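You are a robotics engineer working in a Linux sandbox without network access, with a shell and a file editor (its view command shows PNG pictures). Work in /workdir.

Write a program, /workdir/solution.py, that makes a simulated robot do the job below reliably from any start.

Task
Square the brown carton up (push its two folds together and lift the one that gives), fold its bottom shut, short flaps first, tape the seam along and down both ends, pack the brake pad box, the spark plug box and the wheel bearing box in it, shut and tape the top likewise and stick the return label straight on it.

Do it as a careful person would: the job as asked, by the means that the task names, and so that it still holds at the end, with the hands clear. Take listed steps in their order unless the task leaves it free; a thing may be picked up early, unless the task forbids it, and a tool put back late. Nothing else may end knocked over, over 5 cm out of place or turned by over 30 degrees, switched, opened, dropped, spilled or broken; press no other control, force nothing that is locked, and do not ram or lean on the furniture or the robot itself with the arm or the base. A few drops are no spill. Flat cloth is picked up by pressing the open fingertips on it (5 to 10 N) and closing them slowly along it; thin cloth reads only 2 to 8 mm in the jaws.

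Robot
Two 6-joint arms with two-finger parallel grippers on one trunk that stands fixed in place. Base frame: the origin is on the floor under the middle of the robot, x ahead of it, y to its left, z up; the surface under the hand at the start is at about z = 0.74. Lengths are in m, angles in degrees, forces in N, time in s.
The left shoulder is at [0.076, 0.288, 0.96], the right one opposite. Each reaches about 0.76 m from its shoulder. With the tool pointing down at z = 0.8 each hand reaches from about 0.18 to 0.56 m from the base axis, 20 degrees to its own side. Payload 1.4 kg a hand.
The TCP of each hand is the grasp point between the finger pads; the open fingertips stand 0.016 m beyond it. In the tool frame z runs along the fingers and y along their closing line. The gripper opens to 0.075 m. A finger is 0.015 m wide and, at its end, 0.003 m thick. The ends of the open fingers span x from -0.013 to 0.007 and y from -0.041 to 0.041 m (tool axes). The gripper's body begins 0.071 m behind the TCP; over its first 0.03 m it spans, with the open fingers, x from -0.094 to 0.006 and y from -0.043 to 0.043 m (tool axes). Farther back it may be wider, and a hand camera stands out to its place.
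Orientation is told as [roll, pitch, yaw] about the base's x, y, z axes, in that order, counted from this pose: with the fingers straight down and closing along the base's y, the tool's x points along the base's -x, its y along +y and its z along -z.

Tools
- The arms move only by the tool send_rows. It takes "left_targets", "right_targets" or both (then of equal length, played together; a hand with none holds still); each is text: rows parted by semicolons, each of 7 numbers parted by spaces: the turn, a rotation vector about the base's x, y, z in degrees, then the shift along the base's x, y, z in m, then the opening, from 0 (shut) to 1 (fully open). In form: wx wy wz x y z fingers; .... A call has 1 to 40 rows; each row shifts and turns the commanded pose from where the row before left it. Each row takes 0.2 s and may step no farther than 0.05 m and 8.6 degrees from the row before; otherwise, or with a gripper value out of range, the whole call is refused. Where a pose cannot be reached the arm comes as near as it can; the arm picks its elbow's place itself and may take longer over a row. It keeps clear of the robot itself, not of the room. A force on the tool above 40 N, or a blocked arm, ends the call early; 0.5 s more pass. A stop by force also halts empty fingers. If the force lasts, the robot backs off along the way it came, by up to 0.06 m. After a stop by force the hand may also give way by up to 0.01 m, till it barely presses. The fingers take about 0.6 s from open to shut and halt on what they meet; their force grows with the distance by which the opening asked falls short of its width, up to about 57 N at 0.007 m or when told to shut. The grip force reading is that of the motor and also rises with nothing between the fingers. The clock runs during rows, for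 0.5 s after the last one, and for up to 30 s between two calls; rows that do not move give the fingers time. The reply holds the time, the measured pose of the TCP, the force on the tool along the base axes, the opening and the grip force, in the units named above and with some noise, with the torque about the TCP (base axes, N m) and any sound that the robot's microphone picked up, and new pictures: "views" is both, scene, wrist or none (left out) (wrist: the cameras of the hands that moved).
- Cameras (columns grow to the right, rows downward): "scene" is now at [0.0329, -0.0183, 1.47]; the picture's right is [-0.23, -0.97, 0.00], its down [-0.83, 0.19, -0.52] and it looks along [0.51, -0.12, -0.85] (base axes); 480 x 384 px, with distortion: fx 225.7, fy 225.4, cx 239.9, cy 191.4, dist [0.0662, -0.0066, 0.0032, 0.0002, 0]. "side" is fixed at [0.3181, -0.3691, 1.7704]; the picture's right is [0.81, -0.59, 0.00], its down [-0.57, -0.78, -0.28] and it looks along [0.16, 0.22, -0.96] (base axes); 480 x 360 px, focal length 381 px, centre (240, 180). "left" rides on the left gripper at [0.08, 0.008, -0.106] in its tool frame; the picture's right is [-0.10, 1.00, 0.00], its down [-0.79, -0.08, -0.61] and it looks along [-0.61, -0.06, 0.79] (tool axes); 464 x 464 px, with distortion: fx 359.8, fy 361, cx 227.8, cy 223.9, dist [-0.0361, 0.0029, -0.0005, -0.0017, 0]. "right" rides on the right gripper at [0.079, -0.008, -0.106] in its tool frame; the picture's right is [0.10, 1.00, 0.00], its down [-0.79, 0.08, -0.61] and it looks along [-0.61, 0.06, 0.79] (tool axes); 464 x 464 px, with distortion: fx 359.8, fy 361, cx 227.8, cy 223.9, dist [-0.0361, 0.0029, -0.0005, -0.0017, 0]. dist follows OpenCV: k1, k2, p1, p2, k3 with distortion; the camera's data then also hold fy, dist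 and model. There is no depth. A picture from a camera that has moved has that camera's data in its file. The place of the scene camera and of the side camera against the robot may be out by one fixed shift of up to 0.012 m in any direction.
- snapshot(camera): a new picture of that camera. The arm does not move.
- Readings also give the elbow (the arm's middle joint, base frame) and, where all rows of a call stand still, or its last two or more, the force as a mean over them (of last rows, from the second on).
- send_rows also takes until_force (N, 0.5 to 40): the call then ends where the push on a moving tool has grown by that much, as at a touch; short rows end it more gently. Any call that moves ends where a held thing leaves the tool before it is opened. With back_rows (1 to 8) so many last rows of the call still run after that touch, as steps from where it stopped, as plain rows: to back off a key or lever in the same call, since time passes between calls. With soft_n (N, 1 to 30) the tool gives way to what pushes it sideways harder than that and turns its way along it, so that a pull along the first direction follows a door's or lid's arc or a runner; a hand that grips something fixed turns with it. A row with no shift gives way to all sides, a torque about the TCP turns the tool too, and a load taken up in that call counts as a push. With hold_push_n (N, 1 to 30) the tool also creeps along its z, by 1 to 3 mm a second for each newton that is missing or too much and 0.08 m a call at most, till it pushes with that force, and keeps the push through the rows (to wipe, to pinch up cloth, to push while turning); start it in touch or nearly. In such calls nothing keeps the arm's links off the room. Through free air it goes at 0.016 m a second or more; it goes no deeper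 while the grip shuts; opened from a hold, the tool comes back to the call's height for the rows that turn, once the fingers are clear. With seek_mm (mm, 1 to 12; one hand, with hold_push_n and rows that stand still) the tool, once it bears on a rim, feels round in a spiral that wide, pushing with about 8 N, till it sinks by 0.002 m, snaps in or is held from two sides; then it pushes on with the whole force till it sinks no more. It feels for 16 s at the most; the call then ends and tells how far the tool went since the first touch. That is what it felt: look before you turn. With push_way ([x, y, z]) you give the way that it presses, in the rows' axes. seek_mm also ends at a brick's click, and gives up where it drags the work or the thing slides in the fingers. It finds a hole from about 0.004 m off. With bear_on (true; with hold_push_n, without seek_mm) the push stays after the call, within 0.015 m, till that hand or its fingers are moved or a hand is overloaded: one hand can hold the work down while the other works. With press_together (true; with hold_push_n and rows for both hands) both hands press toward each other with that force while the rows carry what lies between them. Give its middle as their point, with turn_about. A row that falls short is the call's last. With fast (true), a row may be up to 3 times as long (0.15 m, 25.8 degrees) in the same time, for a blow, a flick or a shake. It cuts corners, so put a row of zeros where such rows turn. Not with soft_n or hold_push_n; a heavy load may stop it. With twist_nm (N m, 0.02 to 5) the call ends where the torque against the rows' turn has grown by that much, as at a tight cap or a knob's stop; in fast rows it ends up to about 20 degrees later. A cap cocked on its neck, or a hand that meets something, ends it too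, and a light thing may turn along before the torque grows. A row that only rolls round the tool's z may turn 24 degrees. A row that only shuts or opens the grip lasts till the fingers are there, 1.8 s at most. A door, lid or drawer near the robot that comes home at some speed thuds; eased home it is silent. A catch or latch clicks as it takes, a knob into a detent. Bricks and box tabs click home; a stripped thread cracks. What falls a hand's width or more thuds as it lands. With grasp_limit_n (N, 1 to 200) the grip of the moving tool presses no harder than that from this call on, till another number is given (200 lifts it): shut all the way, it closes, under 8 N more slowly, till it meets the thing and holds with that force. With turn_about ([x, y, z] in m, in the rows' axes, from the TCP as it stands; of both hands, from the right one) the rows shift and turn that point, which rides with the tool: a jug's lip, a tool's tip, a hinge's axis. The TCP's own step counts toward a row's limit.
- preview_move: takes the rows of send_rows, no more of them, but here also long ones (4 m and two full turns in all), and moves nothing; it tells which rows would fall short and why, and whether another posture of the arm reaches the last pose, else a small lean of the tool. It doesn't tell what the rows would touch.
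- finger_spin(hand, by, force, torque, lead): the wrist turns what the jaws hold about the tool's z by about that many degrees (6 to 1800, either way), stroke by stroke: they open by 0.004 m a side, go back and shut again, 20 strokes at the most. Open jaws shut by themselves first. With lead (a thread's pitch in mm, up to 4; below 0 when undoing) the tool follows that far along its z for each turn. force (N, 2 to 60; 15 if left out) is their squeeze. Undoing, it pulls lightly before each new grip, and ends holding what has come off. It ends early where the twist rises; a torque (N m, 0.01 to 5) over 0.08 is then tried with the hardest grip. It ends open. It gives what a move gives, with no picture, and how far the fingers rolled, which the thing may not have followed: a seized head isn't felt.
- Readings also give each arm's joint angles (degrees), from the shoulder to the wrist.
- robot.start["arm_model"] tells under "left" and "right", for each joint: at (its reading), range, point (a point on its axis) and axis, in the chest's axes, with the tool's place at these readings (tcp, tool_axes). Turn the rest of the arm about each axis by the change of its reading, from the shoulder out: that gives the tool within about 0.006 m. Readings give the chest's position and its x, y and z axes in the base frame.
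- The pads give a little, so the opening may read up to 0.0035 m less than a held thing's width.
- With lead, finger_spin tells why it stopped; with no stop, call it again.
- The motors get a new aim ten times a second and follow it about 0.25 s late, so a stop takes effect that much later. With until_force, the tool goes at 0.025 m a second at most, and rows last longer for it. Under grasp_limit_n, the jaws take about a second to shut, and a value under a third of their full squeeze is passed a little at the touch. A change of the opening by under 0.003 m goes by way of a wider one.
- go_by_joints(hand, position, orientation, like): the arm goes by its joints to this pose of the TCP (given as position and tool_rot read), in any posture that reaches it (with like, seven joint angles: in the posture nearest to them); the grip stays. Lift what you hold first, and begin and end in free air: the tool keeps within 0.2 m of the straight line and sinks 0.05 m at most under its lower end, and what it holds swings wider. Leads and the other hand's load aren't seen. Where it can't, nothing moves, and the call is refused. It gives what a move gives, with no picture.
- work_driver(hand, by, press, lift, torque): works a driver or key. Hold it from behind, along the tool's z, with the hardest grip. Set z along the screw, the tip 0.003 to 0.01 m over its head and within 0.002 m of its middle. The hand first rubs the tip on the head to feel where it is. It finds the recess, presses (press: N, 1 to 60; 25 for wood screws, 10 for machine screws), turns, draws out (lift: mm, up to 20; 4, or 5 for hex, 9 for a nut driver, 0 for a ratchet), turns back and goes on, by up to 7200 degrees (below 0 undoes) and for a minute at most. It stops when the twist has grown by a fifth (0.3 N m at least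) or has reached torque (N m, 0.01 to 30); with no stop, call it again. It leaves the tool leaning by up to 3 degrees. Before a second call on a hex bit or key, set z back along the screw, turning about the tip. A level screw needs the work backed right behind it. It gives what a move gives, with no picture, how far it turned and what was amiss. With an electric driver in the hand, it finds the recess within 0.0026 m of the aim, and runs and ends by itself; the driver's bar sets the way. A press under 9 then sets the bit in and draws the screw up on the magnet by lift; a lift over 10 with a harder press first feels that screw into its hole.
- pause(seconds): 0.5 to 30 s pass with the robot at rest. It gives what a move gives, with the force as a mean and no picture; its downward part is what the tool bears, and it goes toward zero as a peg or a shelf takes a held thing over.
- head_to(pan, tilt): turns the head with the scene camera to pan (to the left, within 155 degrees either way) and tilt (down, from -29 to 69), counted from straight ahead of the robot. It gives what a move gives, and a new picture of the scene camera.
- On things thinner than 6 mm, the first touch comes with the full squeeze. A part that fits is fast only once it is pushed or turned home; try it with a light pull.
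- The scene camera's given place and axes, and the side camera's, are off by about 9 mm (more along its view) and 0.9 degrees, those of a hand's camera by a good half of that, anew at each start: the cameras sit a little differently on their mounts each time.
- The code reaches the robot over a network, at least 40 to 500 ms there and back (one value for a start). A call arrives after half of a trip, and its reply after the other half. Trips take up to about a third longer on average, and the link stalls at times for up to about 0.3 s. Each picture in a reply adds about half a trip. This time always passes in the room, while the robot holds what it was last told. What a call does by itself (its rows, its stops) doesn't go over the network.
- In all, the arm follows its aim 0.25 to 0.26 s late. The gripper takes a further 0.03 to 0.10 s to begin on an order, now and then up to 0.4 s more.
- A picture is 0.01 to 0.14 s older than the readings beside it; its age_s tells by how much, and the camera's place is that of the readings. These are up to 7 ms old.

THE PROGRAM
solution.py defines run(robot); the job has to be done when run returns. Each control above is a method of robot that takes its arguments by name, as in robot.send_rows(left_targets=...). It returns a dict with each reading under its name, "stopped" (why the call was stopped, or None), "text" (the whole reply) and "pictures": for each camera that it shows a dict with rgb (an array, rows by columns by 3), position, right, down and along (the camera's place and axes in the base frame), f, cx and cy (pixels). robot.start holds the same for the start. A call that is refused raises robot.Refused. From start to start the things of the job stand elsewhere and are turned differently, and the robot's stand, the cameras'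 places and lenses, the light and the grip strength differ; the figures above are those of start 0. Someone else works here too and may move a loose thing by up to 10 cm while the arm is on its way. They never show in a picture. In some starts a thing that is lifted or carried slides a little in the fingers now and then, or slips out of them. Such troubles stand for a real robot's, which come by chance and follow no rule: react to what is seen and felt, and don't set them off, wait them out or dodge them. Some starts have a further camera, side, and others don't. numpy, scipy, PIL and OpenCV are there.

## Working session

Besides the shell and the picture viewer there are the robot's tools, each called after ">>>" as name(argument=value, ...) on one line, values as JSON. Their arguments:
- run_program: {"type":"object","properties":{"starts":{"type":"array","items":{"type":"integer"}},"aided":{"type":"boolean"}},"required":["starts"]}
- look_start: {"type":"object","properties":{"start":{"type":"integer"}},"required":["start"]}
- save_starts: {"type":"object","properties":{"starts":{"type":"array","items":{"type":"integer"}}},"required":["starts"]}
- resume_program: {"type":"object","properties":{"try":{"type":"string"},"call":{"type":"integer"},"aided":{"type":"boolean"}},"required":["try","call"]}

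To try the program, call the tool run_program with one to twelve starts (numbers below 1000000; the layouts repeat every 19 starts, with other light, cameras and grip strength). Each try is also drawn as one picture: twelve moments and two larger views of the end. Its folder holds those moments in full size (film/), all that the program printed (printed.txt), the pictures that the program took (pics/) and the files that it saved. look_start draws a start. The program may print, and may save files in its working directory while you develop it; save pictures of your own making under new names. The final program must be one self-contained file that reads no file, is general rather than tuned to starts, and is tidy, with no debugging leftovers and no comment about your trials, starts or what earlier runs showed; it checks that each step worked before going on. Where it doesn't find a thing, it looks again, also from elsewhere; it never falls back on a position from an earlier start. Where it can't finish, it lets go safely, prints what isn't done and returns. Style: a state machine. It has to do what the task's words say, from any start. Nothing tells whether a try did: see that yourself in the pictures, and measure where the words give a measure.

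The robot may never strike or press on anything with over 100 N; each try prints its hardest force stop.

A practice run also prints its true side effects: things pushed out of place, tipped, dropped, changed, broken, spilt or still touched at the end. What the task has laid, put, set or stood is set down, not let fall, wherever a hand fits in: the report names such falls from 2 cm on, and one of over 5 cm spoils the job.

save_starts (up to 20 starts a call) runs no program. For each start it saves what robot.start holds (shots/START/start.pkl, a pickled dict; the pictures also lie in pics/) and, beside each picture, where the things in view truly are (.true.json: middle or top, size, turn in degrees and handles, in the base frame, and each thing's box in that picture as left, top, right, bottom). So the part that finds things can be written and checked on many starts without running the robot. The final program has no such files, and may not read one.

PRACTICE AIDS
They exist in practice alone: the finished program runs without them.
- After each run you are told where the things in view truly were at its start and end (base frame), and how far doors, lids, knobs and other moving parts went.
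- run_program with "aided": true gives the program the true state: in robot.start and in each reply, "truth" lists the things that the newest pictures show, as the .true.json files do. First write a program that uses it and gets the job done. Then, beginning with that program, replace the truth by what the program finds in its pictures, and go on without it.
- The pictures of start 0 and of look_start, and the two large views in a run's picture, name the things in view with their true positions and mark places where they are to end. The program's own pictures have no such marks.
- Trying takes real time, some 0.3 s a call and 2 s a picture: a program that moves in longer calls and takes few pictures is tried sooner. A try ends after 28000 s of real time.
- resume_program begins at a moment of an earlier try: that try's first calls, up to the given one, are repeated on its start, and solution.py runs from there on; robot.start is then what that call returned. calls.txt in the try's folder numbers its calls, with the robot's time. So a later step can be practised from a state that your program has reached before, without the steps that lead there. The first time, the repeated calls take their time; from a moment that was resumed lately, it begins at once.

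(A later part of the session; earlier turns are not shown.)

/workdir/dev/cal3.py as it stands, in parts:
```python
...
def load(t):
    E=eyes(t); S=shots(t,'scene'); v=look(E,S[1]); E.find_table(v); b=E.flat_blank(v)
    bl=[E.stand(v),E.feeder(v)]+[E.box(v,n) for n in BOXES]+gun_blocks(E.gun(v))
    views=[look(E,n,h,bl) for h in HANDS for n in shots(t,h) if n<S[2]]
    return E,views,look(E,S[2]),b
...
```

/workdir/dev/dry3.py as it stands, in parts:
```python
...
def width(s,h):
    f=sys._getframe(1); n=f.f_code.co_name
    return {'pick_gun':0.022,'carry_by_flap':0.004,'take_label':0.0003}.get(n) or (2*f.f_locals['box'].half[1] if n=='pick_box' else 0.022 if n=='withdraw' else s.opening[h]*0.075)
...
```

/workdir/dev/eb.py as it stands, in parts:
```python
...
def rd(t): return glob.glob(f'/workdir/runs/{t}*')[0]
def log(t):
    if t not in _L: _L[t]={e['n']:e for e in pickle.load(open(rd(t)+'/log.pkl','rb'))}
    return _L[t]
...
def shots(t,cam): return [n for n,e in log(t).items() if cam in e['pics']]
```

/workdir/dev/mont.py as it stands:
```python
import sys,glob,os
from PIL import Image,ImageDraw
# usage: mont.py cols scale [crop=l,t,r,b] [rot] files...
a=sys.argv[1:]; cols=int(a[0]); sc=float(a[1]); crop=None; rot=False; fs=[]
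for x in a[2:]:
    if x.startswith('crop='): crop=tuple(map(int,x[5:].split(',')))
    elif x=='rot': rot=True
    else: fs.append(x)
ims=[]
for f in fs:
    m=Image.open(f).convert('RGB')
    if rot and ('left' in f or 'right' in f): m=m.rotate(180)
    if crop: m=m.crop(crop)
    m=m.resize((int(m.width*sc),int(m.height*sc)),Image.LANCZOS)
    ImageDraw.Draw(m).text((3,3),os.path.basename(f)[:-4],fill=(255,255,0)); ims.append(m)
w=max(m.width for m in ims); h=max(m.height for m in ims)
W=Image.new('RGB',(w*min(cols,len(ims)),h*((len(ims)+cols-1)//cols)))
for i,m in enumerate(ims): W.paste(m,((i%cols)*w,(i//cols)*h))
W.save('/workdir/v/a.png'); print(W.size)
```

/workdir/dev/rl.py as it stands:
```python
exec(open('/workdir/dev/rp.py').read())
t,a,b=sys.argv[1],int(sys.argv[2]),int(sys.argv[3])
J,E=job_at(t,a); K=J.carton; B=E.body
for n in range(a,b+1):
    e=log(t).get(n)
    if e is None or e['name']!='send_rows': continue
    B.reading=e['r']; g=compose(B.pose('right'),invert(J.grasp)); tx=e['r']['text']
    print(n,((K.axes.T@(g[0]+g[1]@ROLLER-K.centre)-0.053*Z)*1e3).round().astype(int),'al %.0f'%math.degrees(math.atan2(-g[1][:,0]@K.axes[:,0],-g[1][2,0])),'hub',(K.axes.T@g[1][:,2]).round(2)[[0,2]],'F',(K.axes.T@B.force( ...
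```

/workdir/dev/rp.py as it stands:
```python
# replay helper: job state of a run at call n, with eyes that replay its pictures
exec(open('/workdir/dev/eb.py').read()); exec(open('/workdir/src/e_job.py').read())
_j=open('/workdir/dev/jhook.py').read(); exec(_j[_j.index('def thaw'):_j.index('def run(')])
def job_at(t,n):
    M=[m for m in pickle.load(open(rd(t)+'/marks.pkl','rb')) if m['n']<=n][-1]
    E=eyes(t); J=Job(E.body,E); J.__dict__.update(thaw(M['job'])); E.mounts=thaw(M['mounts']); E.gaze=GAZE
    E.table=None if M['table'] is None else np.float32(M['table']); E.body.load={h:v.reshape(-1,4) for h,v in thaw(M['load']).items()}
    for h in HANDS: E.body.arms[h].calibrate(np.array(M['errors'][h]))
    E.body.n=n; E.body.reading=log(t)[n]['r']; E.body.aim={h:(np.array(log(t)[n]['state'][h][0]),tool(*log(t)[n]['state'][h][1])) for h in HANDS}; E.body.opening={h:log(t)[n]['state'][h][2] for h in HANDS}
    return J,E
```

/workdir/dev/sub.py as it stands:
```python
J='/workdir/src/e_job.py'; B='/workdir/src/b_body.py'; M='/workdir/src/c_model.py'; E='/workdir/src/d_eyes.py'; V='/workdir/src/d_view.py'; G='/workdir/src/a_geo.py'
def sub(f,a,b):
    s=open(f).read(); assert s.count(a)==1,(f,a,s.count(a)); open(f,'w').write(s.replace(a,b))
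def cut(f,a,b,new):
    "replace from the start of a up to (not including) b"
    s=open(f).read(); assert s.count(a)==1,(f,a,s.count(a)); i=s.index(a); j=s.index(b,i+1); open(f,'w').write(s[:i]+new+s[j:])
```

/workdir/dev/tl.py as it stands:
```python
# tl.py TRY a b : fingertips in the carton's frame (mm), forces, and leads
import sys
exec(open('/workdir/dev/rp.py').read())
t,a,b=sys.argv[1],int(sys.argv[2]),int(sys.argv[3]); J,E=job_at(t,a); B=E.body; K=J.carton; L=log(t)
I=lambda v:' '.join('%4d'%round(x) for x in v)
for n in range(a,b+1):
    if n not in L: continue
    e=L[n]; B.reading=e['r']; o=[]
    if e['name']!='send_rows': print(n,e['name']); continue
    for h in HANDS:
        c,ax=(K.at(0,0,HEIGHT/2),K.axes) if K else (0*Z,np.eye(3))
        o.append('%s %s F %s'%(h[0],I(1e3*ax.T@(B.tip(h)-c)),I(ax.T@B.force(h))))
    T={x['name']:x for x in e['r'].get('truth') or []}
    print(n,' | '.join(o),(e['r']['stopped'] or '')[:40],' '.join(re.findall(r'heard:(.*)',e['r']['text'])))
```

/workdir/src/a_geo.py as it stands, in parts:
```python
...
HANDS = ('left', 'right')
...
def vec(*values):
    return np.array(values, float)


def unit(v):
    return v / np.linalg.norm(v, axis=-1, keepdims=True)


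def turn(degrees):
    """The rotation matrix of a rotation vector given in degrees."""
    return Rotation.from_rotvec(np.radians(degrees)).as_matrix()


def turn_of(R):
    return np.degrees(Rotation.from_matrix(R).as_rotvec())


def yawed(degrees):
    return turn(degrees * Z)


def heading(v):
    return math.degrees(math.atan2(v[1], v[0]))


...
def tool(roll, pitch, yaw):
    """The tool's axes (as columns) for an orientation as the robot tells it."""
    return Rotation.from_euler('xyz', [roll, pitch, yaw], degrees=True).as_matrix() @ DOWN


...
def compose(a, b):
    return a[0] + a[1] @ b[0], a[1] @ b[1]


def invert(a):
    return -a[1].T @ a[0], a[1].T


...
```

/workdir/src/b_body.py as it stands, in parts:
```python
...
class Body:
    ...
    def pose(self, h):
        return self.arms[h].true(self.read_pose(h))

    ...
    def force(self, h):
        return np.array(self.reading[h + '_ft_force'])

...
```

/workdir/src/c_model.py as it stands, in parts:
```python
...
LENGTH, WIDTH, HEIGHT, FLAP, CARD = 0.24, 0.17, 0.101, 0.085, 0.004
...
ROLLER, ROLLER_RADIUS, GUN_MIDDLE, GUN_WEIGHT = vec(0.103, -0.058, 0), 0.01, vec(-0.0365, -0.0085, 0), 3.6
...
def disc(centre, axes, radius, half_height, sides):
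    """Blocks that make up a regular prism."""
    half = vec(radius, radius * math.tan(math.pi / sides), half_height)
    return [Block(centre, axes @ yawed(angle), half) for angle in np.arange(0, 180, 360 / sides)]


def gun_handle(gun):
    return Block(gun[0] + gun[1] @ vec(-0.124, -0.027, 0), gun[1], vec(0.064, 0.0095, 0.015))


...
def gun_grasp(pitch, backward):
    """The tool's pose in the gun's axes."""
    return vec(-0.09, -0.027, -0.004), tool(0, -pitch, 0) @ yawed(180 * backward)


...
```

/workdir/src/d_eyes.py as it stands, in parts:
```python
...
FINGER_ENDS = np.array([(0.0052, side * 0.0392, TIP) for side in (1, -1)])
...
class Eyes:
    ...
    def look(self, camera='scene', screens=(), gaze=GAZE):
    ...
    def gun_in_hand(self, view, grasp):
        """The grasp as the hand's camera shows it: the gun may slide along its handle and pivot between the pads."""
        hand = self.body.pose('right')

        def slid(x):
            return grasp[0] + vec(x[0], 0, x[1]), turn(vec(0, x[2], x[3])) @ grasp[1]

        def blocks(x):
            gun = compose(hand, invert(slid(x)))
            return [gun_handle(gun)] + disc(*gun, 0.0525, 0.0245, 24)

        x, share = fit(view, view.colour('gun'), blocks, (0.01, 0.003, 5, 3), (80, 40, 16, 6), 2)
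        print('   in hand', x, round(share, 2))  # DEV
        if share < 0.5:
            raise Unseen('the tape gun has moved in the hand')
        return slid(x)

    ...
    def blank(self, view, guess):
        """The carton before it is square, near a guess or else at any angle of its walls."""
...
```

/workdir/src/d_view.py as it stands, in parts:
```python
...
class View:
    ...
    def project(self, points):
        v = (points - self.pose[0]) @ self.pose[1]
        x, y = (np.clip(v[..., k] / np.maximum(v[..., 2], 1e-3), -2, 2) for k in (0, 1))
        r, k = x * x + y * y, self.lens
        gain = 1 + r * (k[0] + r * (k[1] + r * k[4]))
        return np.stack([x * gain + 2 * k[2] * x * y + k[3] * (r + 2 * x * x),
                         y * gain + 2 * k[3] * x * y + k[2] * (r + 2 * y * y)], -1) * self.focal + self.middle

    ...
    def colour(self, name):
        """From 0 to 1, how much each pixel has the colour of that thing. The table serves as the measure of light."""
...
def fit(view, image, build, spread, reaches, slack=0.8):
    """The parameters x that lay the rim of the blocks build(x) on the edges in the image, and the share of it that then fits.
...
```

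View /workdir/v/a.png

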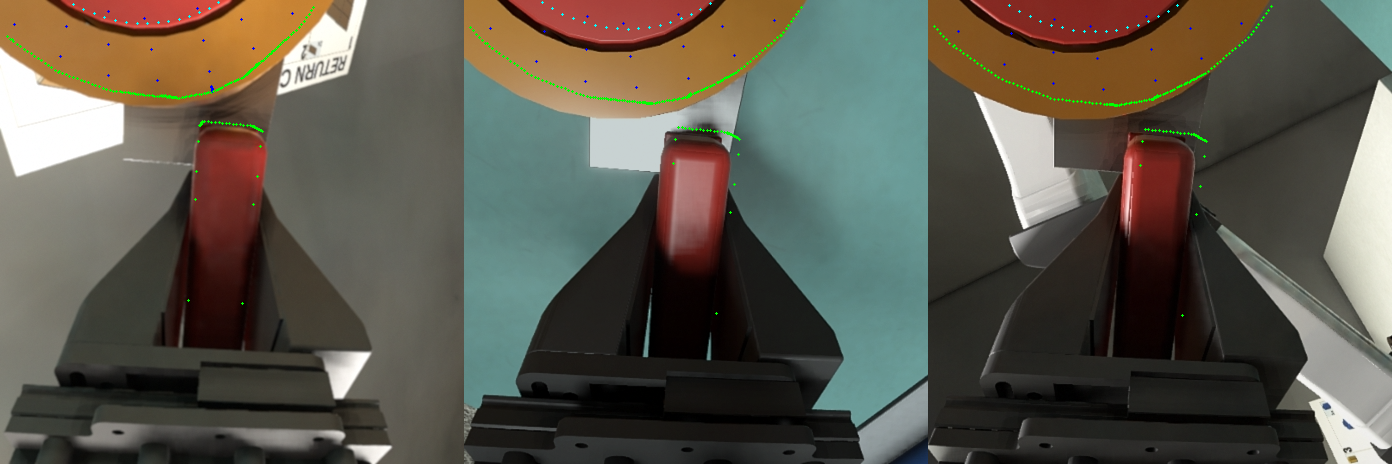

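```bash
cd /workdir; cat > /tmp/o.py <<'E'
exec(open('/workdir/dev/rp.py').read())
ims=[]
for t in ('100_start2','098_start10','100_start0','100_start11'):
    n=[k for k in shots(t,'right') if k<42][2]
    J,E=job_at(t,60); B=E.body; v=look(E,n,'right'); hand=B.pose('right')
    print(t,E.mounts['right'],np.degrees(B.arms['right'].errors).round(1),'L',E.mounts['left'],np.degrees(B.arms['left'].errors).round(1))
    im=np.ascontiguousarray(np.clip(v.rgb,0,255).astype(np.uint8))
    for p in v.project(hand[0]+FINGER_ENDS@hand[1].T): cv2.circle(im,tuple(p.round().astype(int).tolist()),2,(255,0,0),-1)
    ims.append(im[150:330])
cv2.imwrite('v/a.png',np.vstack([np.hstack(ims[:2]),np.hstack(ims[2:])])[:,:,::-1])
E
python3 /tmp/o.py
```

```text
100_start2 [ 0.0026  0.0038 -0.0021 -0.5173  0.0087 -0.0408] [ 0.9  0.1 -0.5 -1.6  0.1  1.5] L [-0.0009 -0.0016  0.0024  0.0313  0.312  -0.0929] [ 1.2  1.3  0.   1.4  0.2 -1.4]
098_start10 [-0.0029  0.001  -0.0007 -0.3451  0.8404 -0.3409] [ 0.6  0.2  0.  -0.4 -1.  -2.4] L [-0.0091 -0.0046  0.0013 -0.4892  0.9591 -0.0039] [ 0.8  1.  -0.1  1.5  0.5 -0.5]
100_start0 [ 0.0015  0.0037 -0.004   0.3137  0.0702  0.0986] [-0.5  0.5 -0.   3.3 -1.9  1.8] L [-0.0044 -0.0021  0.0129  0.2986  0.4969 -0.036 ] [-1.5  0.8  0.1 -0.5 -0.5 -1.5]
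100_start11 [ 0.0005  0.0026 -0.0076 -0.3232  0.3847 -0.2333] [ 0.4  0.4  0.3 -0.6 -1.6 -4.6] L [-0.0016 -0.0014 -0.0093  0.1824  0.2459 -0.1248] [ 1.3  1.   0.2  0.4 -2.3 -0.9]
```

View /workdir/v/a.png

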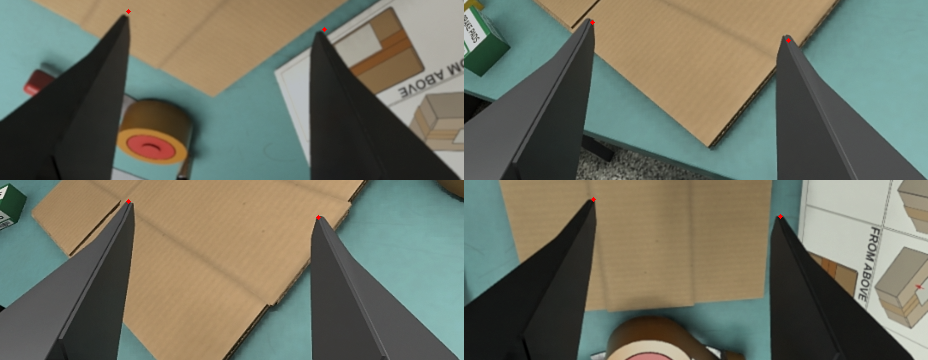

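```bash
cd /workdir; cat > dev/gt.py <<'E'
# gt.py TRY... : at each wrist look with the gun in hand: error of the estimated roller (relative to carton) under several priors
import sys
exec(open('/workdir/dev/rp.py').read())
def est(E,view,spread):
    hand=E.body.pose('right'); grasp=gun_grasp(20,True)
    slid=lambda x:(grasp[0]+x[:3],turn(vec(0,x[3],x[4]))@grasp[1])
    def blocks(x):
        gun=compose(hand,invert(slid(x))); return [gun_handle(gun)]+disc(*gun,0.0525,0.0245,24)
    x,share=fit(view,view.colour('gun'),blocks,spread,(80,40,16,6),2); return slid(x),x,share
SP=[(1e-5,1e-5,1e-5,1e-3,1e-3),(0.01,1e-5,0.003,5,3),(0.01,0.002,0.006,0.3,3),(0.01,0.002,0.006,0.3,0.5)]
R=[]
for t in sys.argv[1:]:
    L=log(t); Ms=pickle.load(open(rd(t)+'/marks.pkl','rb')); Tc=None
    for n in sorted(L):
        T={x['name']:x for x in L[n]['r'].get('truth') or []}
        if L[n]['name']!='snapshot': continue
        if 'brown carton' in T: Tc=T['brown carton']
        M=[m for m in Ms if m['n']<n][-1]
        if M['state'] not in('tape','tape_end') or 'right' not in L[n]['pics'] or 'red tape gun' not in T: continue
        J,E=job_at(t,n); B=E.body; K=J.carton; v=look(E,n,'right'); o=[]; r=[]
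        G=T['red tape gun']; c=np.array(G['centre']); hd=np.array(G['handles'][0])
        if c[2]<0.85: continue
        ax=yawed(Tc['yaw']); ax=ax if ax[:,0]@K.axes[:,0]>0 else ax@yawed(180)
        wc=np.array(Tc['centre']); cc=min((wc+s*ax[:,1]*(WIDTH/2) for s in(1,-1)),key=lambda p:np.linalg.norm(p-K.centre))
        I=lambda v:' '.join('%3d'%round(1e3*x) for x in v)
        for sp in SP:
            gr,x,sh=est(E,v,sp); g=compose(B.pose('right'),invert(gr))
            d_est=unit(g[1]@vec(-0.0934,-0.0175,0)); d_true=unit(hd-c)
            rt=c+turn(np.degrees(np.cross(d_est,d_true)))@g[1]@(ROLLER-GUN_MIDDLE)
            e=K.axes.T@(g[0]+g[1]@ROLLER-K.centre)-ax.T@(rt-cc); r.append(e); o.append(I(e)+' %.2f'%sh)
        R.append(r); print(t[4:],n,' | '.join(o),I(x[:3]),x[3:].round(1))
R=np.array(R)*1e3; print(R.mean(0).round(1),R.std(0).round(1))
E
python3 dev/gt.py 100_start0 100_start2 100_start11 098_start10
```

```text
start0 334   6   3  -1 0.22 |   8  18   2 0.92 |   6   9   2 0.84 |   6   9   2 0.84   2   1  -5 [ 0.3 -0. ]
start0 402  11   5   0 0.20 |  12  18   3 0.95 |  10   8   2 0.86 |  10   8   2 0.87   3   1  -3 [ 0.2 -0.3]
start2 203   0  -5  -4 0.19 |   2  11  -1 0.88 |   0   3  -2 0.74 |   0   3  -1 0.74   3   1  -7 [ 0.2 -0.1]
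start2 219   4  -7  -4 0.41 |   0   8  -4 0.82 |   0   3  -3 0.76 |   2   4  -3 0.78   2  -1 -11 [ 0.3 -0.5]
start2 230   7  -3  -6 0.19 |  10  15  -5 0.88 |   8   7  -4 0.73 |   9   7  -4 0.72   3   1 -10 [ 0.2 -0.2]
start2 241   5  -3  -5 0.07 |   7  12  -3 0.83 |   8   7  -3 0.77 |   8   7  -3 0.78   4   0  -9 [0.3 0. ]
start2 292  -9 -11  -4 0.18 |  -7   7   0 0.93 |  -9  -4  -1 0.82 |  -9  -4  -1 0.81   3   1  -7 [ 0.2 -0.1]
start2 308  -8 -14  -5 0.14 | -11   2  -4 0.84 | -10  -4  -3 0.78 |  -9  -4  -2 0.78   4  -1 -10 [ 0.2 -0.4]
start2 319  -8 -11  -6 0.19 |  -6   9  -5 0.90 |  -7   0  -4 0.78 |  -6   0  -4 0.79   3   1 -10 [ 0.1 -0.1]
start2 330 -10 -12  -5 0.04 |  -8   4  -4 0.84 |  -7  -2  -3 0.78 |  -7  -2  -3 0.79   4   0  -9 [ 0.3 -0. ]
start11 230   1  -2  -6 0.66 |  -2  10  -8 0.82 |  -2   4  -6 0.77 |  -1   4  -6 0.79   0  -1  -6 [ 0.2 -0.3]
start11 246   1  -6  -3 0.17 |  -9   6  -6 0.78 |  -6   2  -4 0.84 |  -5   3  -4 0.82  -1  -3  -8 [ 0.3 -0.7]
start11 257   2  -4  -6 0.66 |  -2   8  -7 0.87 |  -1   3  -5 0.84 |   0   3  -5 0.83   0  -1  -7 [ 0.2 -0.3]
start11 268   1 -10  -4 0.61 |  -3  -2   1 0.81 |  -1  -3   0 0.85 |   0  -2  -1 0.82   1  -2  -7 [ 0.4 -0.4]
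start10 229   7   6  -4 0.15 |  -2  13  -6 0.81 |   0   9  -4 0.84 |   1  10  -2 0.83   4  -3  -3 [ 0.1 -0.5]
start10 246  10   1  -7 0.25 |  -4  11  -4 0.74 |   1   4  -2 0.80 |   3   6  -2 0.78   4  -5  -5 [ 0.1 -1. ]
start10 257  11   2  -8 0.20 |   2  12  -6 0.76 |   5   6  -4 0.80 |   6   7  -4 0.79   4  -3  -4 [ 0.1 -0.6]
start10 268   6   7  -9 0.18 |   1  16  -1 0.73 |   6   9  -2 0.84 |   7   9  -2 0.80   4  -3  -2 [ 0.1 -0.5]
start10 501  11   1  -2 0.14 |   3   3  -3 0.83 |   5   2   0 0.84 |   5   3   0 0.83   4  -3  -1 [ 0.1 -0.4]
start10 518  10   0  -6 0.26 |  -5   6  -3 0.75 |   1   1  -1 0.79 |   3   3  -1 0.79   4  -6  -3 [ 0.1 -1. ]
start10 529   9   0  -8 0.20 |   0   7  -5 0.76 |   4   1  -3 0.79 |   5   2  -3 0.79   4  -3  -2 [ 0.1 -0.7]
start10 540   5   2  -8 0.11 |   1   9   1 0.73 |   5   2   0 0.80 |   6   3  -1 0.79   5  -3   0 [ 0.1 -0.5]
[[ 3.3 -2.8 -5. ]
 [-0.7  9.3 -3.1]
 [ 0.7  3.  -2.3]
 [ 1.5  3.7 -2.2]] [[6.5 6.  2.2]
 [5.9 5.  2.9]
 [5.6 4.  2.1]
 [5.6 4.  2. ]]
```

```bash
cd /workdir; python3 dev/rl.py 100_start2 319 340 | cut -c1-130; python3 dev/rl.py 100_start11 257 284| cut -c1-130;  python3 dev/rl.py 098_start10 268 284| cut -c1-130; sed -i 's/0.0525,0.0245,24/RAD,0.0245,24/; s/^R=\[\]/R=[]; RAD=float(__import__("os").environ.get("RAD",0.0525))/' dev/gt.py; RAD=0.0545 python3 dev/gt.py 100_start0 100_start2 100_start11 098_start10 | tail -12
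```

```text
320 [-8 -2 11] al 22 hub [-0.01 -0.01] F [0 0 3] L [109 -58 -15] [ 3  1 17]  rip
321 [10 -4 11] al 29 hub [-0.01 -0.02] F [-1 -1  3] L [109 -58 -15] [ 2  1 16]  rip
322 [33 -5 12] al 33 hub [-0.02 -0.01] F [-1 -1  2] L [109 -58 -15] [ 3  1 17]  rip
323 [56 -1 12] al 37 hub [-0.   -0.01] F [-1 -1  2] L [109 -58 -15] [ 3  1 17]  rip
324 [76 -3 12] al 43 hub [-0.01 -0.01] F [0 0 3] L [109 -58 -15] [ 4  0 16]  rip
325 [91 -4 12] al 47 hub [-0.01 -0.01] F [0 0 2] L [109 -58 -15] [ 4  1 18]  rip
326 [103  -6  12] al 51 hub [-0.01 -0.01] F [-1 -1  2] L [109 -58 -15] [ 4  1 18] 
327 [119  -6  11] al 54 hub [-0.02 -0.02] F [ 0  1 -4] L [109 -58 -15] [ 4  3 17] 
328 [133  -3  13] al 58 hub [-0.02 -0.01] F [-2  1 -5] L [109 -58 -15] [ 3  1 17] 
329 [143  -4   4] al 61 hub [-0.01 -0.01] F [-1  1 -4] L [109 -58 -15] [ 5  0 16] 
331 [148  -6  -5] al 61 hub [ 0.   -0.02] F [ 0  0 -3] L [109 -58 -16] [ 3  1 16] 
332 [149  -5 -10] al 60 hub [ 0.01 -0.02] F [ 0  1 -3] L [109 -58 -16] [ 4  0 16] 
333 [147  -3 -16] al 60 hub [ 0.01 -0.02] F [ 1  0 -4] L [109 -58 -16] [ 3  1 16] 
334 [124   8 -24] al 63 hub [0.04 0.02] F [ 2 -1 -4] L [110 -58 -16] [ 4  0 17] 
335 [122   6 -18] al 62 hub [0.03 0.01] F [ 3 -1 -4] L [110 -58 -16] [ 4  1 16] 
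336 [103  13 -13] al 65 hub [0.04 0.04] F [ 1 -2 -5] L [112 -75 -60] [ 0 -1  2] 
337 [105  13 -21] al 65 hub [0.03 0.06] F [ 0  1 -3] L [115 -77 -79] [-2 -1 -1] 
338 [106  12 -22] al 65 hub [0.03 0.06] F [ 0  0 -4] L [ 118 -111   76] [-2 -1 -1] 
339 [112  18  -2] al 65 hub [0.   0.07] F [-1  0 -6] L [ 118 -111   77] [-2 -1  0] 
340 [-412  150 -114] al 9 hub [0.1  0.99] F [ 4 -1 -5] L [ 118 -112   78] [-2  0  1]  snap
258 [-9 -1  7] al 22 hub [-0.02 -0.01] F [-1 -1  3] L [ 96 -58  -6] [ 1  1 18]  rip
259 [ 9 -2  8] al 28 hub [-0.01 -0.01] F [1 0 4] L [ 96 -58  -6] [ 1 -1 18]  rip
260 [33  1  9] al 33 hub [-0.   -0.01] F [ 0 -1  2] L [ 96 -58  -6] [ 1  0 18]  rip
261 [52 -1 10] al 38 hub [ 0. -0.] F [-1  0  2] L [ 96 -58  -6] [ 1  0 18]  rip
262 [76 -2 11] al 42 hub [-0.   -0.02] F [0 0 3] L [ 96 -58  -6] [ 1  0 19]  rip
263 [84  1 11] al 48 hub [ 0.   -0.01] F [-2  1  2] L [ 96 -58  -6] [ 1  0 18] 
264 [91  3 11] al 53 hub [0.   0.01] F [-2  0  1] L [ 96 -58  -6] [ 0  1 18] 
265 [123  -3  11] al 53 hub [-0.03 -0.  ] F [-2  0 -5] L [ 96 -58  -6] [ 1  1 18] 
266 [138  -3   8] al 56 hub [-0.02 -0.01] F [-3  1 -4] L [ 96 -58  -6] [ 1  1 18] 
267 [145  -1   4] al 60 hub [-0.   -0.01] F [-2  1 -5] L [ 96 -58  -6] [ 0  0 18] 
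269 [148   0  -9] al 61 hub [ 0.02 -0.  ] F [-1  0 -4] L [ 96 -58  -6] [ 1  0 18] 
270 [151   0 -15] al 59 hub [ 0.02 -0.01] F [ 0  0 -3] L [ 96 -58  -6] [ 1  0 18] 
271 [147   3 -16] al 60 hub [0.03 0.  ] F [-1  1 -4] L [ 96 -58  -6] [ 0 -1 18] 
272 [145   4 -16] al 60 hub [0.03 0.01] F [ 0  1 -3] L [ 96 -58  -6] [ 0  0 19] 
273 [130   6 -23] al 62 hub [0.04 0.02] F [ 4 -1 -4] L [ 96 -58  -6] [ 1 -1 18] 
274 [129   6 -20] al 61 hub [0.04 0.01] F [ 5 -1 -5] L [ 96 -58  -6] [ 0  1 17] 
275 [127   6 -19] al 61 hub [0.04 0.01] F [ 6 -1 -5] L [ 96 -58  -6] [ 0  0 19]  rip
276 [128   5 -24] al 61 hub [0.03 0.01] F [ 8 -1 -3] L [ 96 -58  -6] [ 0  0 18] 
277 [127   5 -32] al 60 hub [0.02 0.01] F [ 8  1 -3] L [ 96 -58  -6] [ 1  0 18] 
278 [127   3 -40] al 60 hub [0.02 0.  ] F [ 6  1 -2] L [ 96 -58  -6] [ 1  0 18]  rip
279 [127   3 -49] al 61 hub [0.02 0.01] F [ 5  1 -3] L [ 96 -58  -6] [ 0  0 18] 
280 [126   1 -53] al 54 hub [0.03 0.01] F [ 7 -1 -4] L [ 96 -58  -6] [ 0  1 18] 
281 [125   3 -53] al 45 hub [0.02 0.02] F [ 6 -2 -3] L [ 96 -58  -6] [ 0  0 19]  snap
282 [135  12 -64] al 42 hub [0.01 0.06] F [ 0 -1 -5] L [ 96 -58  -6] [ 1  0 17] 
283 [155   7 -57] al 37 hub [0.   0.03] F [ 1 -1 -5] L [ 96 -58  -6] [ 1  1 18] 
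284 [176   5 -44] al 28 hub [0.01 0.03] F [ 0  0 -5] L [ 96 -58  -6] [ 0  0 18] 
269 [148  -4  -6] al 61 hub [ 0.   -0.03] F [ 1  0 -3] L [ 98 -58  -8] [ 1  0 18] 
270 [147  -3 -10] al 61 hub [ 0.   -0.02] F [-1  0 -4] L [ 98 -58  -8] [ 0  1 18] 
271 [147  -3 -10] al 61 hub [ 0.   -0.02] F [ 0  0 -3] L [ 98 -58  -8] [ 1  0 19] 
272 [143   0 -11] al 62 hub [ 0.   -0.01] F [ 1  0 -3] L [ 98 -58  -8] [ 1  1 18] 
273 [129   6 -19] al 63 hub [0.01 0.02] F [ 3 -1 -4] L [ 98 -58  -8] [ 1  2 18]  rip
274 [128   4 -16] al 62 hub [0.01 0.01] F [ 5  0 -4] L [ 98 -58  -8] [ 0  1 18] 
275 [127   3 -15] al 62 hub [ 0.01 -0.  ] F [ 7 -1 -3] L [ 98 -58  -8] [ 0  0 19] 
276 [126   2 -21] al 62 hub [-0. -0.] F [ 8 -1 -4] L [ 98 -58  -8] [ 1  1 18] 
277 [126   0 -25] al 61 hub [-0.   -0.01] F [ 6  0 -3] L [ 98 -58  -8] [ 0  1 19] 
278 [127   0 -38] al 62 hub [-0.   -0.01] F [ 5  0 -2] L [ 98 -58  -8] [ 0  0 19] 
279 [126  -1 -46] al 62 hub [-0.01 -0.01] F [ 6  0 -2] L [ 98 -58  -8] [ 0  0 19] 
280 [125  -4 -49] al 55 hub [-0.01 -0.01] F [ 7 -1 -4] L [ 98 -58  -8] [ 1  1 18] 
281 [125  -2 -52] al 45 hub [-0.02 -0.01] F [ 4 -2 -5] L [ 98 -58  -8] [ 1  1 19]  snap
282 [130  -1 -52] al 35 hub [-0.01 -0.01] F [ 4 -1 -5] L [ 98 -58  -8] [ 0  0 18] 
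283 [137   9 -57] al 33 hub [-0.01  0.03] F [ 0  1 -5] L [ 98 -58  -8] [ 0  0 19] 
284 [160   3 -50] al 30 hub [-0.02  0.  ] F [-1  1 -5] L [ 98 -58  -8] [ 1  1 19] 
start10 268   6   7  -9 0.30 |   1   3   1 0.78 |   3   6  -1 0.79 |   5   6  -3 0.81   3  -4   1 [ 0.  -0.4]
start10 501  11   1  -2 0.21 |   2  -3  -5 0.92 |   5  -1  -2 0.96 |   6  -1  -1 0.94   3  -4   3 [ 0.1 -0.1]
start10 518  10   0  -6 0.17 |  -7  -2  -4 0.81 |  -2  -2  -3 0.82 |   2  -1  -2 0.87   3  -7   1 [ 0.2 -0.7]
start10 529   9   0  -8 0.24 |  -1  -4  -6 0.83 |   2  -2  -5 0.82 |   4  -1  -4 0.90   2  -4   2 [ 0.2 -0.3]
start10 540   5   2  -8 0.25 |   0  -4   2 0.76 |   2  -1   0 0.76 |   4  -1  -2 0.80   3  -4   3 [ 0.1 -0.4]
[[ 3.3 -2.8 -5. ]
 [-2.1 -1.1 -3.8]
 [-0.2 -0.1 -3.6]
 [ 0.8  0.1 -3.5]] [[6.5 6.  2.2]
 [6.  3.9 3. ]
 [5.5 4.  2.2]
 [5.7 4.1 2. ]]
```

```bash
cd /workdir; python3 - <<'E'
exec(open('/workdir/dev/sub.py').read())
sub(E,"return grasp[0] + vec(x[0], 0, x[1]), turn(vec(0, x[2], x[3])) @ grasp[1]","return grasp[0] + x[:3], turn(vec(0, *x[3:])) @ grasp[1]")
sub(E,"disc(*gun, 0.0525, 0.0245, 24)","disc(*gun, 0.0545, 0.0245, 24)")
sub(E,"(0.01, 0.003, 5, 3), (80, 40, 16, 6), 2)","(0.01, 0.002, 0.005, 1.2, 1.5), (80, 40, 16, 6), 2)")
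E
python3 dev/tl.py 100_start0 217 247; python3 dev/tl.py 100_start0 278 286;  python3 dev/tl.py 100_start2 146 156
```

```text
217 snapshot
218 l  558  523   77 F    2   -1    1 | r -159  -77   34 F    1    2    0  
219 l  -14  128   67 F    2    2   -1 | r -158  -78   35 F    1    2   -1  
220 snapshot
221 l  -15  127   68 F    1    1    0 | r -143  -81   35 F   -1   -1    1  
222 l  -15  126   68 F    2    2   -1 | r -116  -83   31 F   -1   -2    0  
223 l  -19  100   71 F    2    3   -2 | r  -90  -53  -19 F   -1   -2    1  
224 l  -27   75   73 F    2    6   -1 | r  -88  -44  -19 F   -2   -6    1  
225 l  -29   55   61 F    2    7    1 | r  -88  -44  -19 F   -2   -5    2  
226 l  -29   42   45 F    1    5    3 | r  -88  -45  -19 F   -1   -3    0  
227 l  -30   33   33 F    0    4    5 | r  -88  -46  -19 F    1   -2    0  
228 l  -30   27   19 F   -3    0    6 | r  -88  -47  -18 F    0    0    0  
229 l  -26   29   -3 F   -2   -1    6 | r  -89  -51  -18 F    1   -1    1  
230 l  -26   29   -4 F   -1   -1    9 | r  -87  -68   -8 F    0    2   -1  
231 l  -26   28   -4 F   -1    0   11 | r -161  -80   37 F    1    1   -2  
232 l  -26   28   -4 F   -2    0   10 | r  -21 -107   73 F   -1    3   -1  
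233 l  -26   28   -4 F   -1    0   10 | r  -20  -87   62 F    0   -3    0  
234 l  -25   28   -4 F   -1    5   12 | r  -22  -67   55 F    1   -7    2  
235 l  -25   30   -5 F   -1    6   14 | r  -22  -62   51 F   -1   -7    4  
236 l  -25   32   -5 F    0    6   13 | r  -22  -59   45 F    0   -8    6  
237 l  -25   34   -5 F    0    6   14 | r  -22  -57   39 F   -1   -8    7  
238 l  -25   35   -5 F   -1    6   15 | r  -23  -57   32 F   -1   -9    8  
239 l  -25   36   -5 F   -1    6   17 | r  -24  -57   24 F    0  -10    8  
240 l  -25   36   -5 F   -2    3   16 | r  -24  -56   22 F   -1   -7   13  
241 l  -25   37   -5 F    1    4   16 | r  -24  -56   21 F   -1   -7   16  
242 l  -25   37   -5 F    1    4   13 | r  -24  -56   21 F    0   -7   16  
243 l  -25   37   -5 F    0    5   14 | r  -24  -56   21 F   -2   -7   16  
244 l  -25   37   -5 F    1    4   15 | r  -24  -56   21 F    0   -7   15  
245 l  -25   37   -5 F    1    5   14 | r  -24  -56   21 F    0   -6   16  
246 l  -25   37   -5 F    0    5   14 | r  -24  -56   21 F   -1   -6   16  
247 l  -25   37   -5 F    0    4   15 | r  -24  -56   21 F    0   -7   16  
278 l  -20   27   -4 F    0    1   10 | r  -87  -75   -5 F    0    1   -1  
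279 l  -20   27   -4 F    0    2   11 | r -161  -83   34 F    1    1    0  
280 l  -20   27   -4 F    1    1   11 | r  -17 -100   78 F   -1    3   -2  
281 l  -20   27   -4 F    0    2   11 | r  -20  -77   62 F    1   -2    1  
282 l  -19   26   -4 F    1    5   13 | r  -21  -62   55 F    0   -6    3  
283 l  -19   27   -5 F    1    4   14 | r  -21  -56   52 F    0   -7    6  
284 l  -19   27   -5 F    1    4   14 | r  -21  -50   45 F   -1   -6    7  
285 l  -19   27   -5 F    1    3   14 | r  -22  -39   32 F    0   -5    5  
286 l  -20   28   -4 F    2    3   12 | r  -24  -32   12 F   -1   -3    7  
146 l  -26   36   26 F    0    3    5 | r  -90  -49  -16 F   -1   -3    2  
147 l  -27   30    8 F   -1    0    5 | r  -90  -51  -16 F    0   -1    2  
148 l  -28   28   -3 F   -1    1   13 | r  -88  -73   -6 F    1    3    0  
149 l  -28   27   -3 F   -2    0   14 | r -161  -80   35 F    2    2   -1  
150 l  -27   27   -3 F   -2    2   14 | r  -27 -116   66 F    0    2   -2  
151 l  -27   27   -3 F   -2    1   14 | r  -25  -92   61 F    0   -2    2  
152 l  -26   28   -4 F    0    6   15 | r  -25  -72   57 F    0   -8    3  
153 l  -27   29   -3 F   -1    3   16 | r  -25  -63   54 F   -3   -7    6  
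154 l  -27   29   -3 F   -2    5   16 | r  -24  -47   45 F   -1   -7    6  
155 l  -27   30   -4 F    0    4   12 | r  -26  -26   23 F   -1   -4    6  
156 l  -27   30   -3 F   -1    2   10 | r  -24  -20    4 F    0   -1    8  
```

```bash
cd /workdir; cat > /tmp/o.py <<'E'
exec(open('/workdir/dev/rp.py').read())
for t,a,b in (('100_start13',148,187),('100_start7',193,206)):
    J,E=job_at(t,a); B=E.body; L=log(t); print(t,J.places['short flaps'],J.blank.fold,heading(J.blank.axes[:,0]))
    for n in range(a,b):
        e=L[n]; B.reading=e['r']
        if e['name']!='send_rows': continue
        for h in HANDS:
            aim=np.array(e['state'][h][0])
            if aim[2]<1.01 or abs(aim[1])<.5: print(n,h,(aim*1e3).round(),(B.pose(h)[0]*1e3).round(),turn_of(B.pose(h)[1]@tool(*e['state'][h][1]).T).round(),B.force(h).round(),B.width(h))
E
python3 /tmp/o.py; grep -h -A2 "## .* stand_up" runs/09[89]*/printed.txt runs/100*/printed.txt | grep "K \|pinch" | cut -c1-100; grep -v miss runs/100_start7/printed.txt | tail -22 | cut -c1-170
```

```text
100_start13 (0.42611899495124816, -0.13, 84) [ 0.4493 -0.0564  0.74  ] 88.61793300408598
149 left [ 275. -149.  919.] [ 272. -156.  923.] [ 0. -0. -2.] [ 1. -0.  0.] 0.068
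151 left [ 290. -149.  919.] [ 290. -147.  921.] [0. 0. 1.] [-0.  2.  1.] 0.068
152 left [ 315. -152.  917.] [ 315. -147.  917.] [1. 0. 1.] [-1.  2.  2.] 0.068
153 left [ 335. -155.  918.] [ 334. -151.  920.] [0. 1. 1.] [-1.  2.  2.] 0.068
154 left [ 335. -155.  918.] [ 335. -157.  931.] [-0. -2. -0.] [-1.  1.  1.] 0.0029
155 left [ 456. -103. 1020.] [ 465. -105. 1036.] [-2. -4.  1.] [-2.  2. -2.] 0.0031
156 left [ 456. -103. 1014.] [ 463. -105. 1034.] [-2. -3.  1.] [1. 0. 3.] 0.0031
157 left [ 450. -101.  998.] [ 461. -106. 1030.] [-3. -6.  1.] [-1.  1.  3.] 0.0031
158 left [ 450. -101.  998.] [ 455. -103. 1011.] [-1. -3.  0.] [ 0. -0.  2.] 0.0676
159 left [ 484.  -87. 1033.] [ 488.  -91. 1010.] [1. 1. 0.] [ 1. -0. -1.] 0.0676
162 left [ 378.  -75. 1037.] [ 374.  -71. 1039.] [1. 0. 1.] [-2.  1. -0.] 0.0676
164 left [ 383.  -80. 1028.] [ 377.  -75. 1032.] [1. 0. 0.] [-2.  2. -2.] 0.0676
165 left [ 394.  -91. 1008.] [ 390.  -89. 1011.] [1. 0. 0.] [-2.  2. -2.] 0.0676
166 left [402. -97. 995.] [ 397.  -95. 1002.] [ 1. -0.  0.] [-2.  1. -0.] 0.0676
167 left [402. -97. 995.] [399. -97. 998.] [ 0.  0. -0.] [-3.  3. -3.] 0.0024
168 left [345. -93. 995.] [358. -96. 995.] [-1. -2.  1.] [ 4. -3.  3.] 0.0025
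169 left [345. -93. 989.] [354. -95. 995.] [-1. -2.  1.] [ 3. -3.  5.] 0.0025
170 left [337. -92. 984.] [353. -95. 994.] [-2. -4.  1.] [2. 0. 4.] 0.0025
171 left [337. -92. 984.] [342. -92. 989.] [-1. -1.  0.] [ 0. -1.  0.] 0.0676
172 left [ 339.  -86. 1049.] [ 341.  -89. 1059.] [-2. -1. -0.] [-1.  2. -1.] 0.0676
175 left [ 366.  -72. 1040.] [ 363.  -70. 1045.] [-0. -1.  1.] [-3.  3. -2.] 0.0676
177 left [ 371.  -77. 1031.] [ 365.  -72. 1035.] [ 0. -0.  0.] [-2.  2. -2.] 0.0676
178 left [ 382.  -87. 1010.] [ 377.  -84. 1015.] [ 1. -0.  0.] [-1.  2.  0.] 0.0676
179 left [390. -94. 996.] [ 386.  -91. 1005.] [ 0. -1.  0.] [-1.  2.  1.] 0.0676
180 left [390. -94. 996.] [387. -94. 999.] [ 0. -0. -0.] [-0.  0.  1.] 0.0027
181 left [345. -93. 995.] [355. -95. 999.] [-1. -2.  0.] [ 3. -1.  4.] 0.0031
182 left [345. -93. 989.] [353. -95. 998.] [-1. -2.  0.] [ 3. -2.  6.] 0.0031
183 left [338. -92. 982.] [352. -95. 997.] [-2. -4.  0.] [ 2. -0.  5.] 0.0031
184 left [338. -92. 982.] [344. -92. 990.] [-1. -2.  0.] [-0. -0.  0.] 0.0669
185 left [ 339.  -86. 1049.] [ 341.  -87. 1058.] [-1. -1.  0.] [-3.  2. -3.] 0.0669
100_start7 (0.39, -0.13, 84) [ 0.3995 -0.073   0.74  ] 85.16900109028292
194 left [ 218. -156.  919.] [ 218. -157.  924.] [-0.  1. -1.] [ 0. -1.  2.] 0.0673
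196 left [ 233. -158.  919.] [ 231. -154.  924.] [-1.  0.  1.] [1. 2. 1.] 0.0673
197 left [ 259. -163.  915.] [ 258. -154.  914.] [ 0. -0.  1.] [0. 2. 0.] 0.0673
198 left [ 279. -169.  919.] [ 278. -162.  924.] [-0. -0.  1.] [-1.  3.  1.] 0.0673
199 left [ 279. -169.  919.] [ 279. -168.  932.] [-1. -2.  0.] [1. 0. 0.] 0.003
200 left [ 419. -105. 1021.] [ 424. -109. 1043.] [-2. -5.  1.] [-3.  2.  1.] 0.003
201 left [ 419. -105. 1015.] [ 425. -111. 1042.] [-3. -5.  0.] [ 0. -2.  8.] 0.0031
202 left [413. -99. 995.] [ 426. -112. 1040.] [-5. -8.  0.] [-4.  3.  6.] 0.0031
203 left [413. -99. 995.] [ 417. -102. 1006.] [-1. -2. -0.] [ 0. -0.  3.] 0.0672
204 left [ 448.  -86. 1032.] [ 451.  -91. 1020.] [-0.  0. -0.] [ 2. -2.  1.] 0.0672
   pinch ('left', 3, 30, 0.02, 18) 0.82
   K 111 [ 437 -119] 90 [ 2  1 -2  4] | true [ 359 -112] -89 rw 84
   pinch ('left', 3, 30, 0.02, 18) 0.82
   K 123 [ 432 -112] 93 [ 4 -1 -3  5] | true [ 341 -116] -86 rw 83
   pinch ('left', 3, 30, 0.02, 18) 0.82
   pinch ('left', 3, 30, 0.02, 18) 0.82
   pinch ('left', 3, 30, 0.02, 18) 0.82
   K 94 [ 448 -115] 98 [0 1 0 3] | true [ 367 -122] -82 rw 83
   pinch ('left', 3, 30, 0.02, 18) 0.82
   pinch ('left', 3, 30, 0.02, 18) 0.82
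   pinch ('left', 3, 30, 0.02, 18) 0.82
   K 167 [ 458 -127] 89 [-1  4  0  6] | true [ 379 -109] -90 rw 86
   pinch ('left', 3, 30, 0.02, 18) 0.82
   pinch ('left', 3, 40, 0.02, 18) 0.82
   K 161 [ 480 -115] 93 [ 5  0 -3  7] | true [ 390 -114] -86 
   pinch ('left', 3, 30, 0.02, 18) 0.82
   pinch ('left', 3, 30, 0.02, 18) 0.82
   pinch ('left', 3, 30, 0.02, 18) 0.82
   pinch ('left', 3, 30, 0.02, 18) 0.82
   close tape gun 0.97 -0.004
   in hand [ 0.0011 -0.001   0.6146  0.1151] 0.57
   close spark box 1.0 -0.002
   aside spark [0.36  0.22  0.752] 0.9
Trouble in clear: the spark box is not seen ['clear:1595', 'free_box:1999', 'box:1128'].
## 80 recover
## 86 clear
   close brake box 1.0 -0.006
   aside brake [0.4   0.12  0.754] 0.68
## 107 straighten
   drag [ 0.514 -0.23 ] -90 -> [ 0.38 -0.23] -32 0.079
   drag [ 0.38  -0.227] -62 -> [ 0.38 -0.21] -32 0.08
   drag [ 0.381 -0.214] -36 -> [ 0.38 -0.21] -32 0.08
   drag [ 0.384 -0.215] -8 -> [ 0.38 -0.21] -8 0.032
## 177 square
## 193 stand_up
   pinch ('left', 3, 30, 0.02, 18) 0.82
Trouble in stand_up: the label feeder is not seen ['see_carton:1355', 'overview:1344', 'feeder:1107'].
## 206 recover
Trouble in recover: the label feeder is not seen ['see_carton:1355', 'overview:1344', 'feeder:1107'].
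Trouble in recover: the label feeder is not seen ['see_carton:1355', 'overview:1344', 'feeder:1107'].
Trouble in recover: the label feeder is not seen ['see_carton:1355', 'overview:1344', 'feeder:1107'].
```

```bash
cd /workdir; python3 dev/mont.py 3 1 runs/100_start7/c195_scene.png runs/100_start7/c206_scene.png runs/100_start16/c005_scene.png runs/100_start13/c161_scene.png runs/100_start13/c174_scene.png runs/100_start13/c187_scene.png; grep -v miss runs/100_start16/printed.txt | head -8 | cut -c1-170
```

```text
(1440, 768)
## 0 survey
Trouble in survey: the leaflet is not seen ['see_all:2279', 'see_all:1335', 'stand:1097'].
## 6 recover
## 11 survey
Trouble in survey: the leaflet is not seen ['see_all:2279', 'see_all:1335', 'stand:1097'].
## 14 recover
## 19 survey
Trouble in survey: the leaflet is not seen ['see_all:2279', 'see_all:1335', 'stand:1097'].
```

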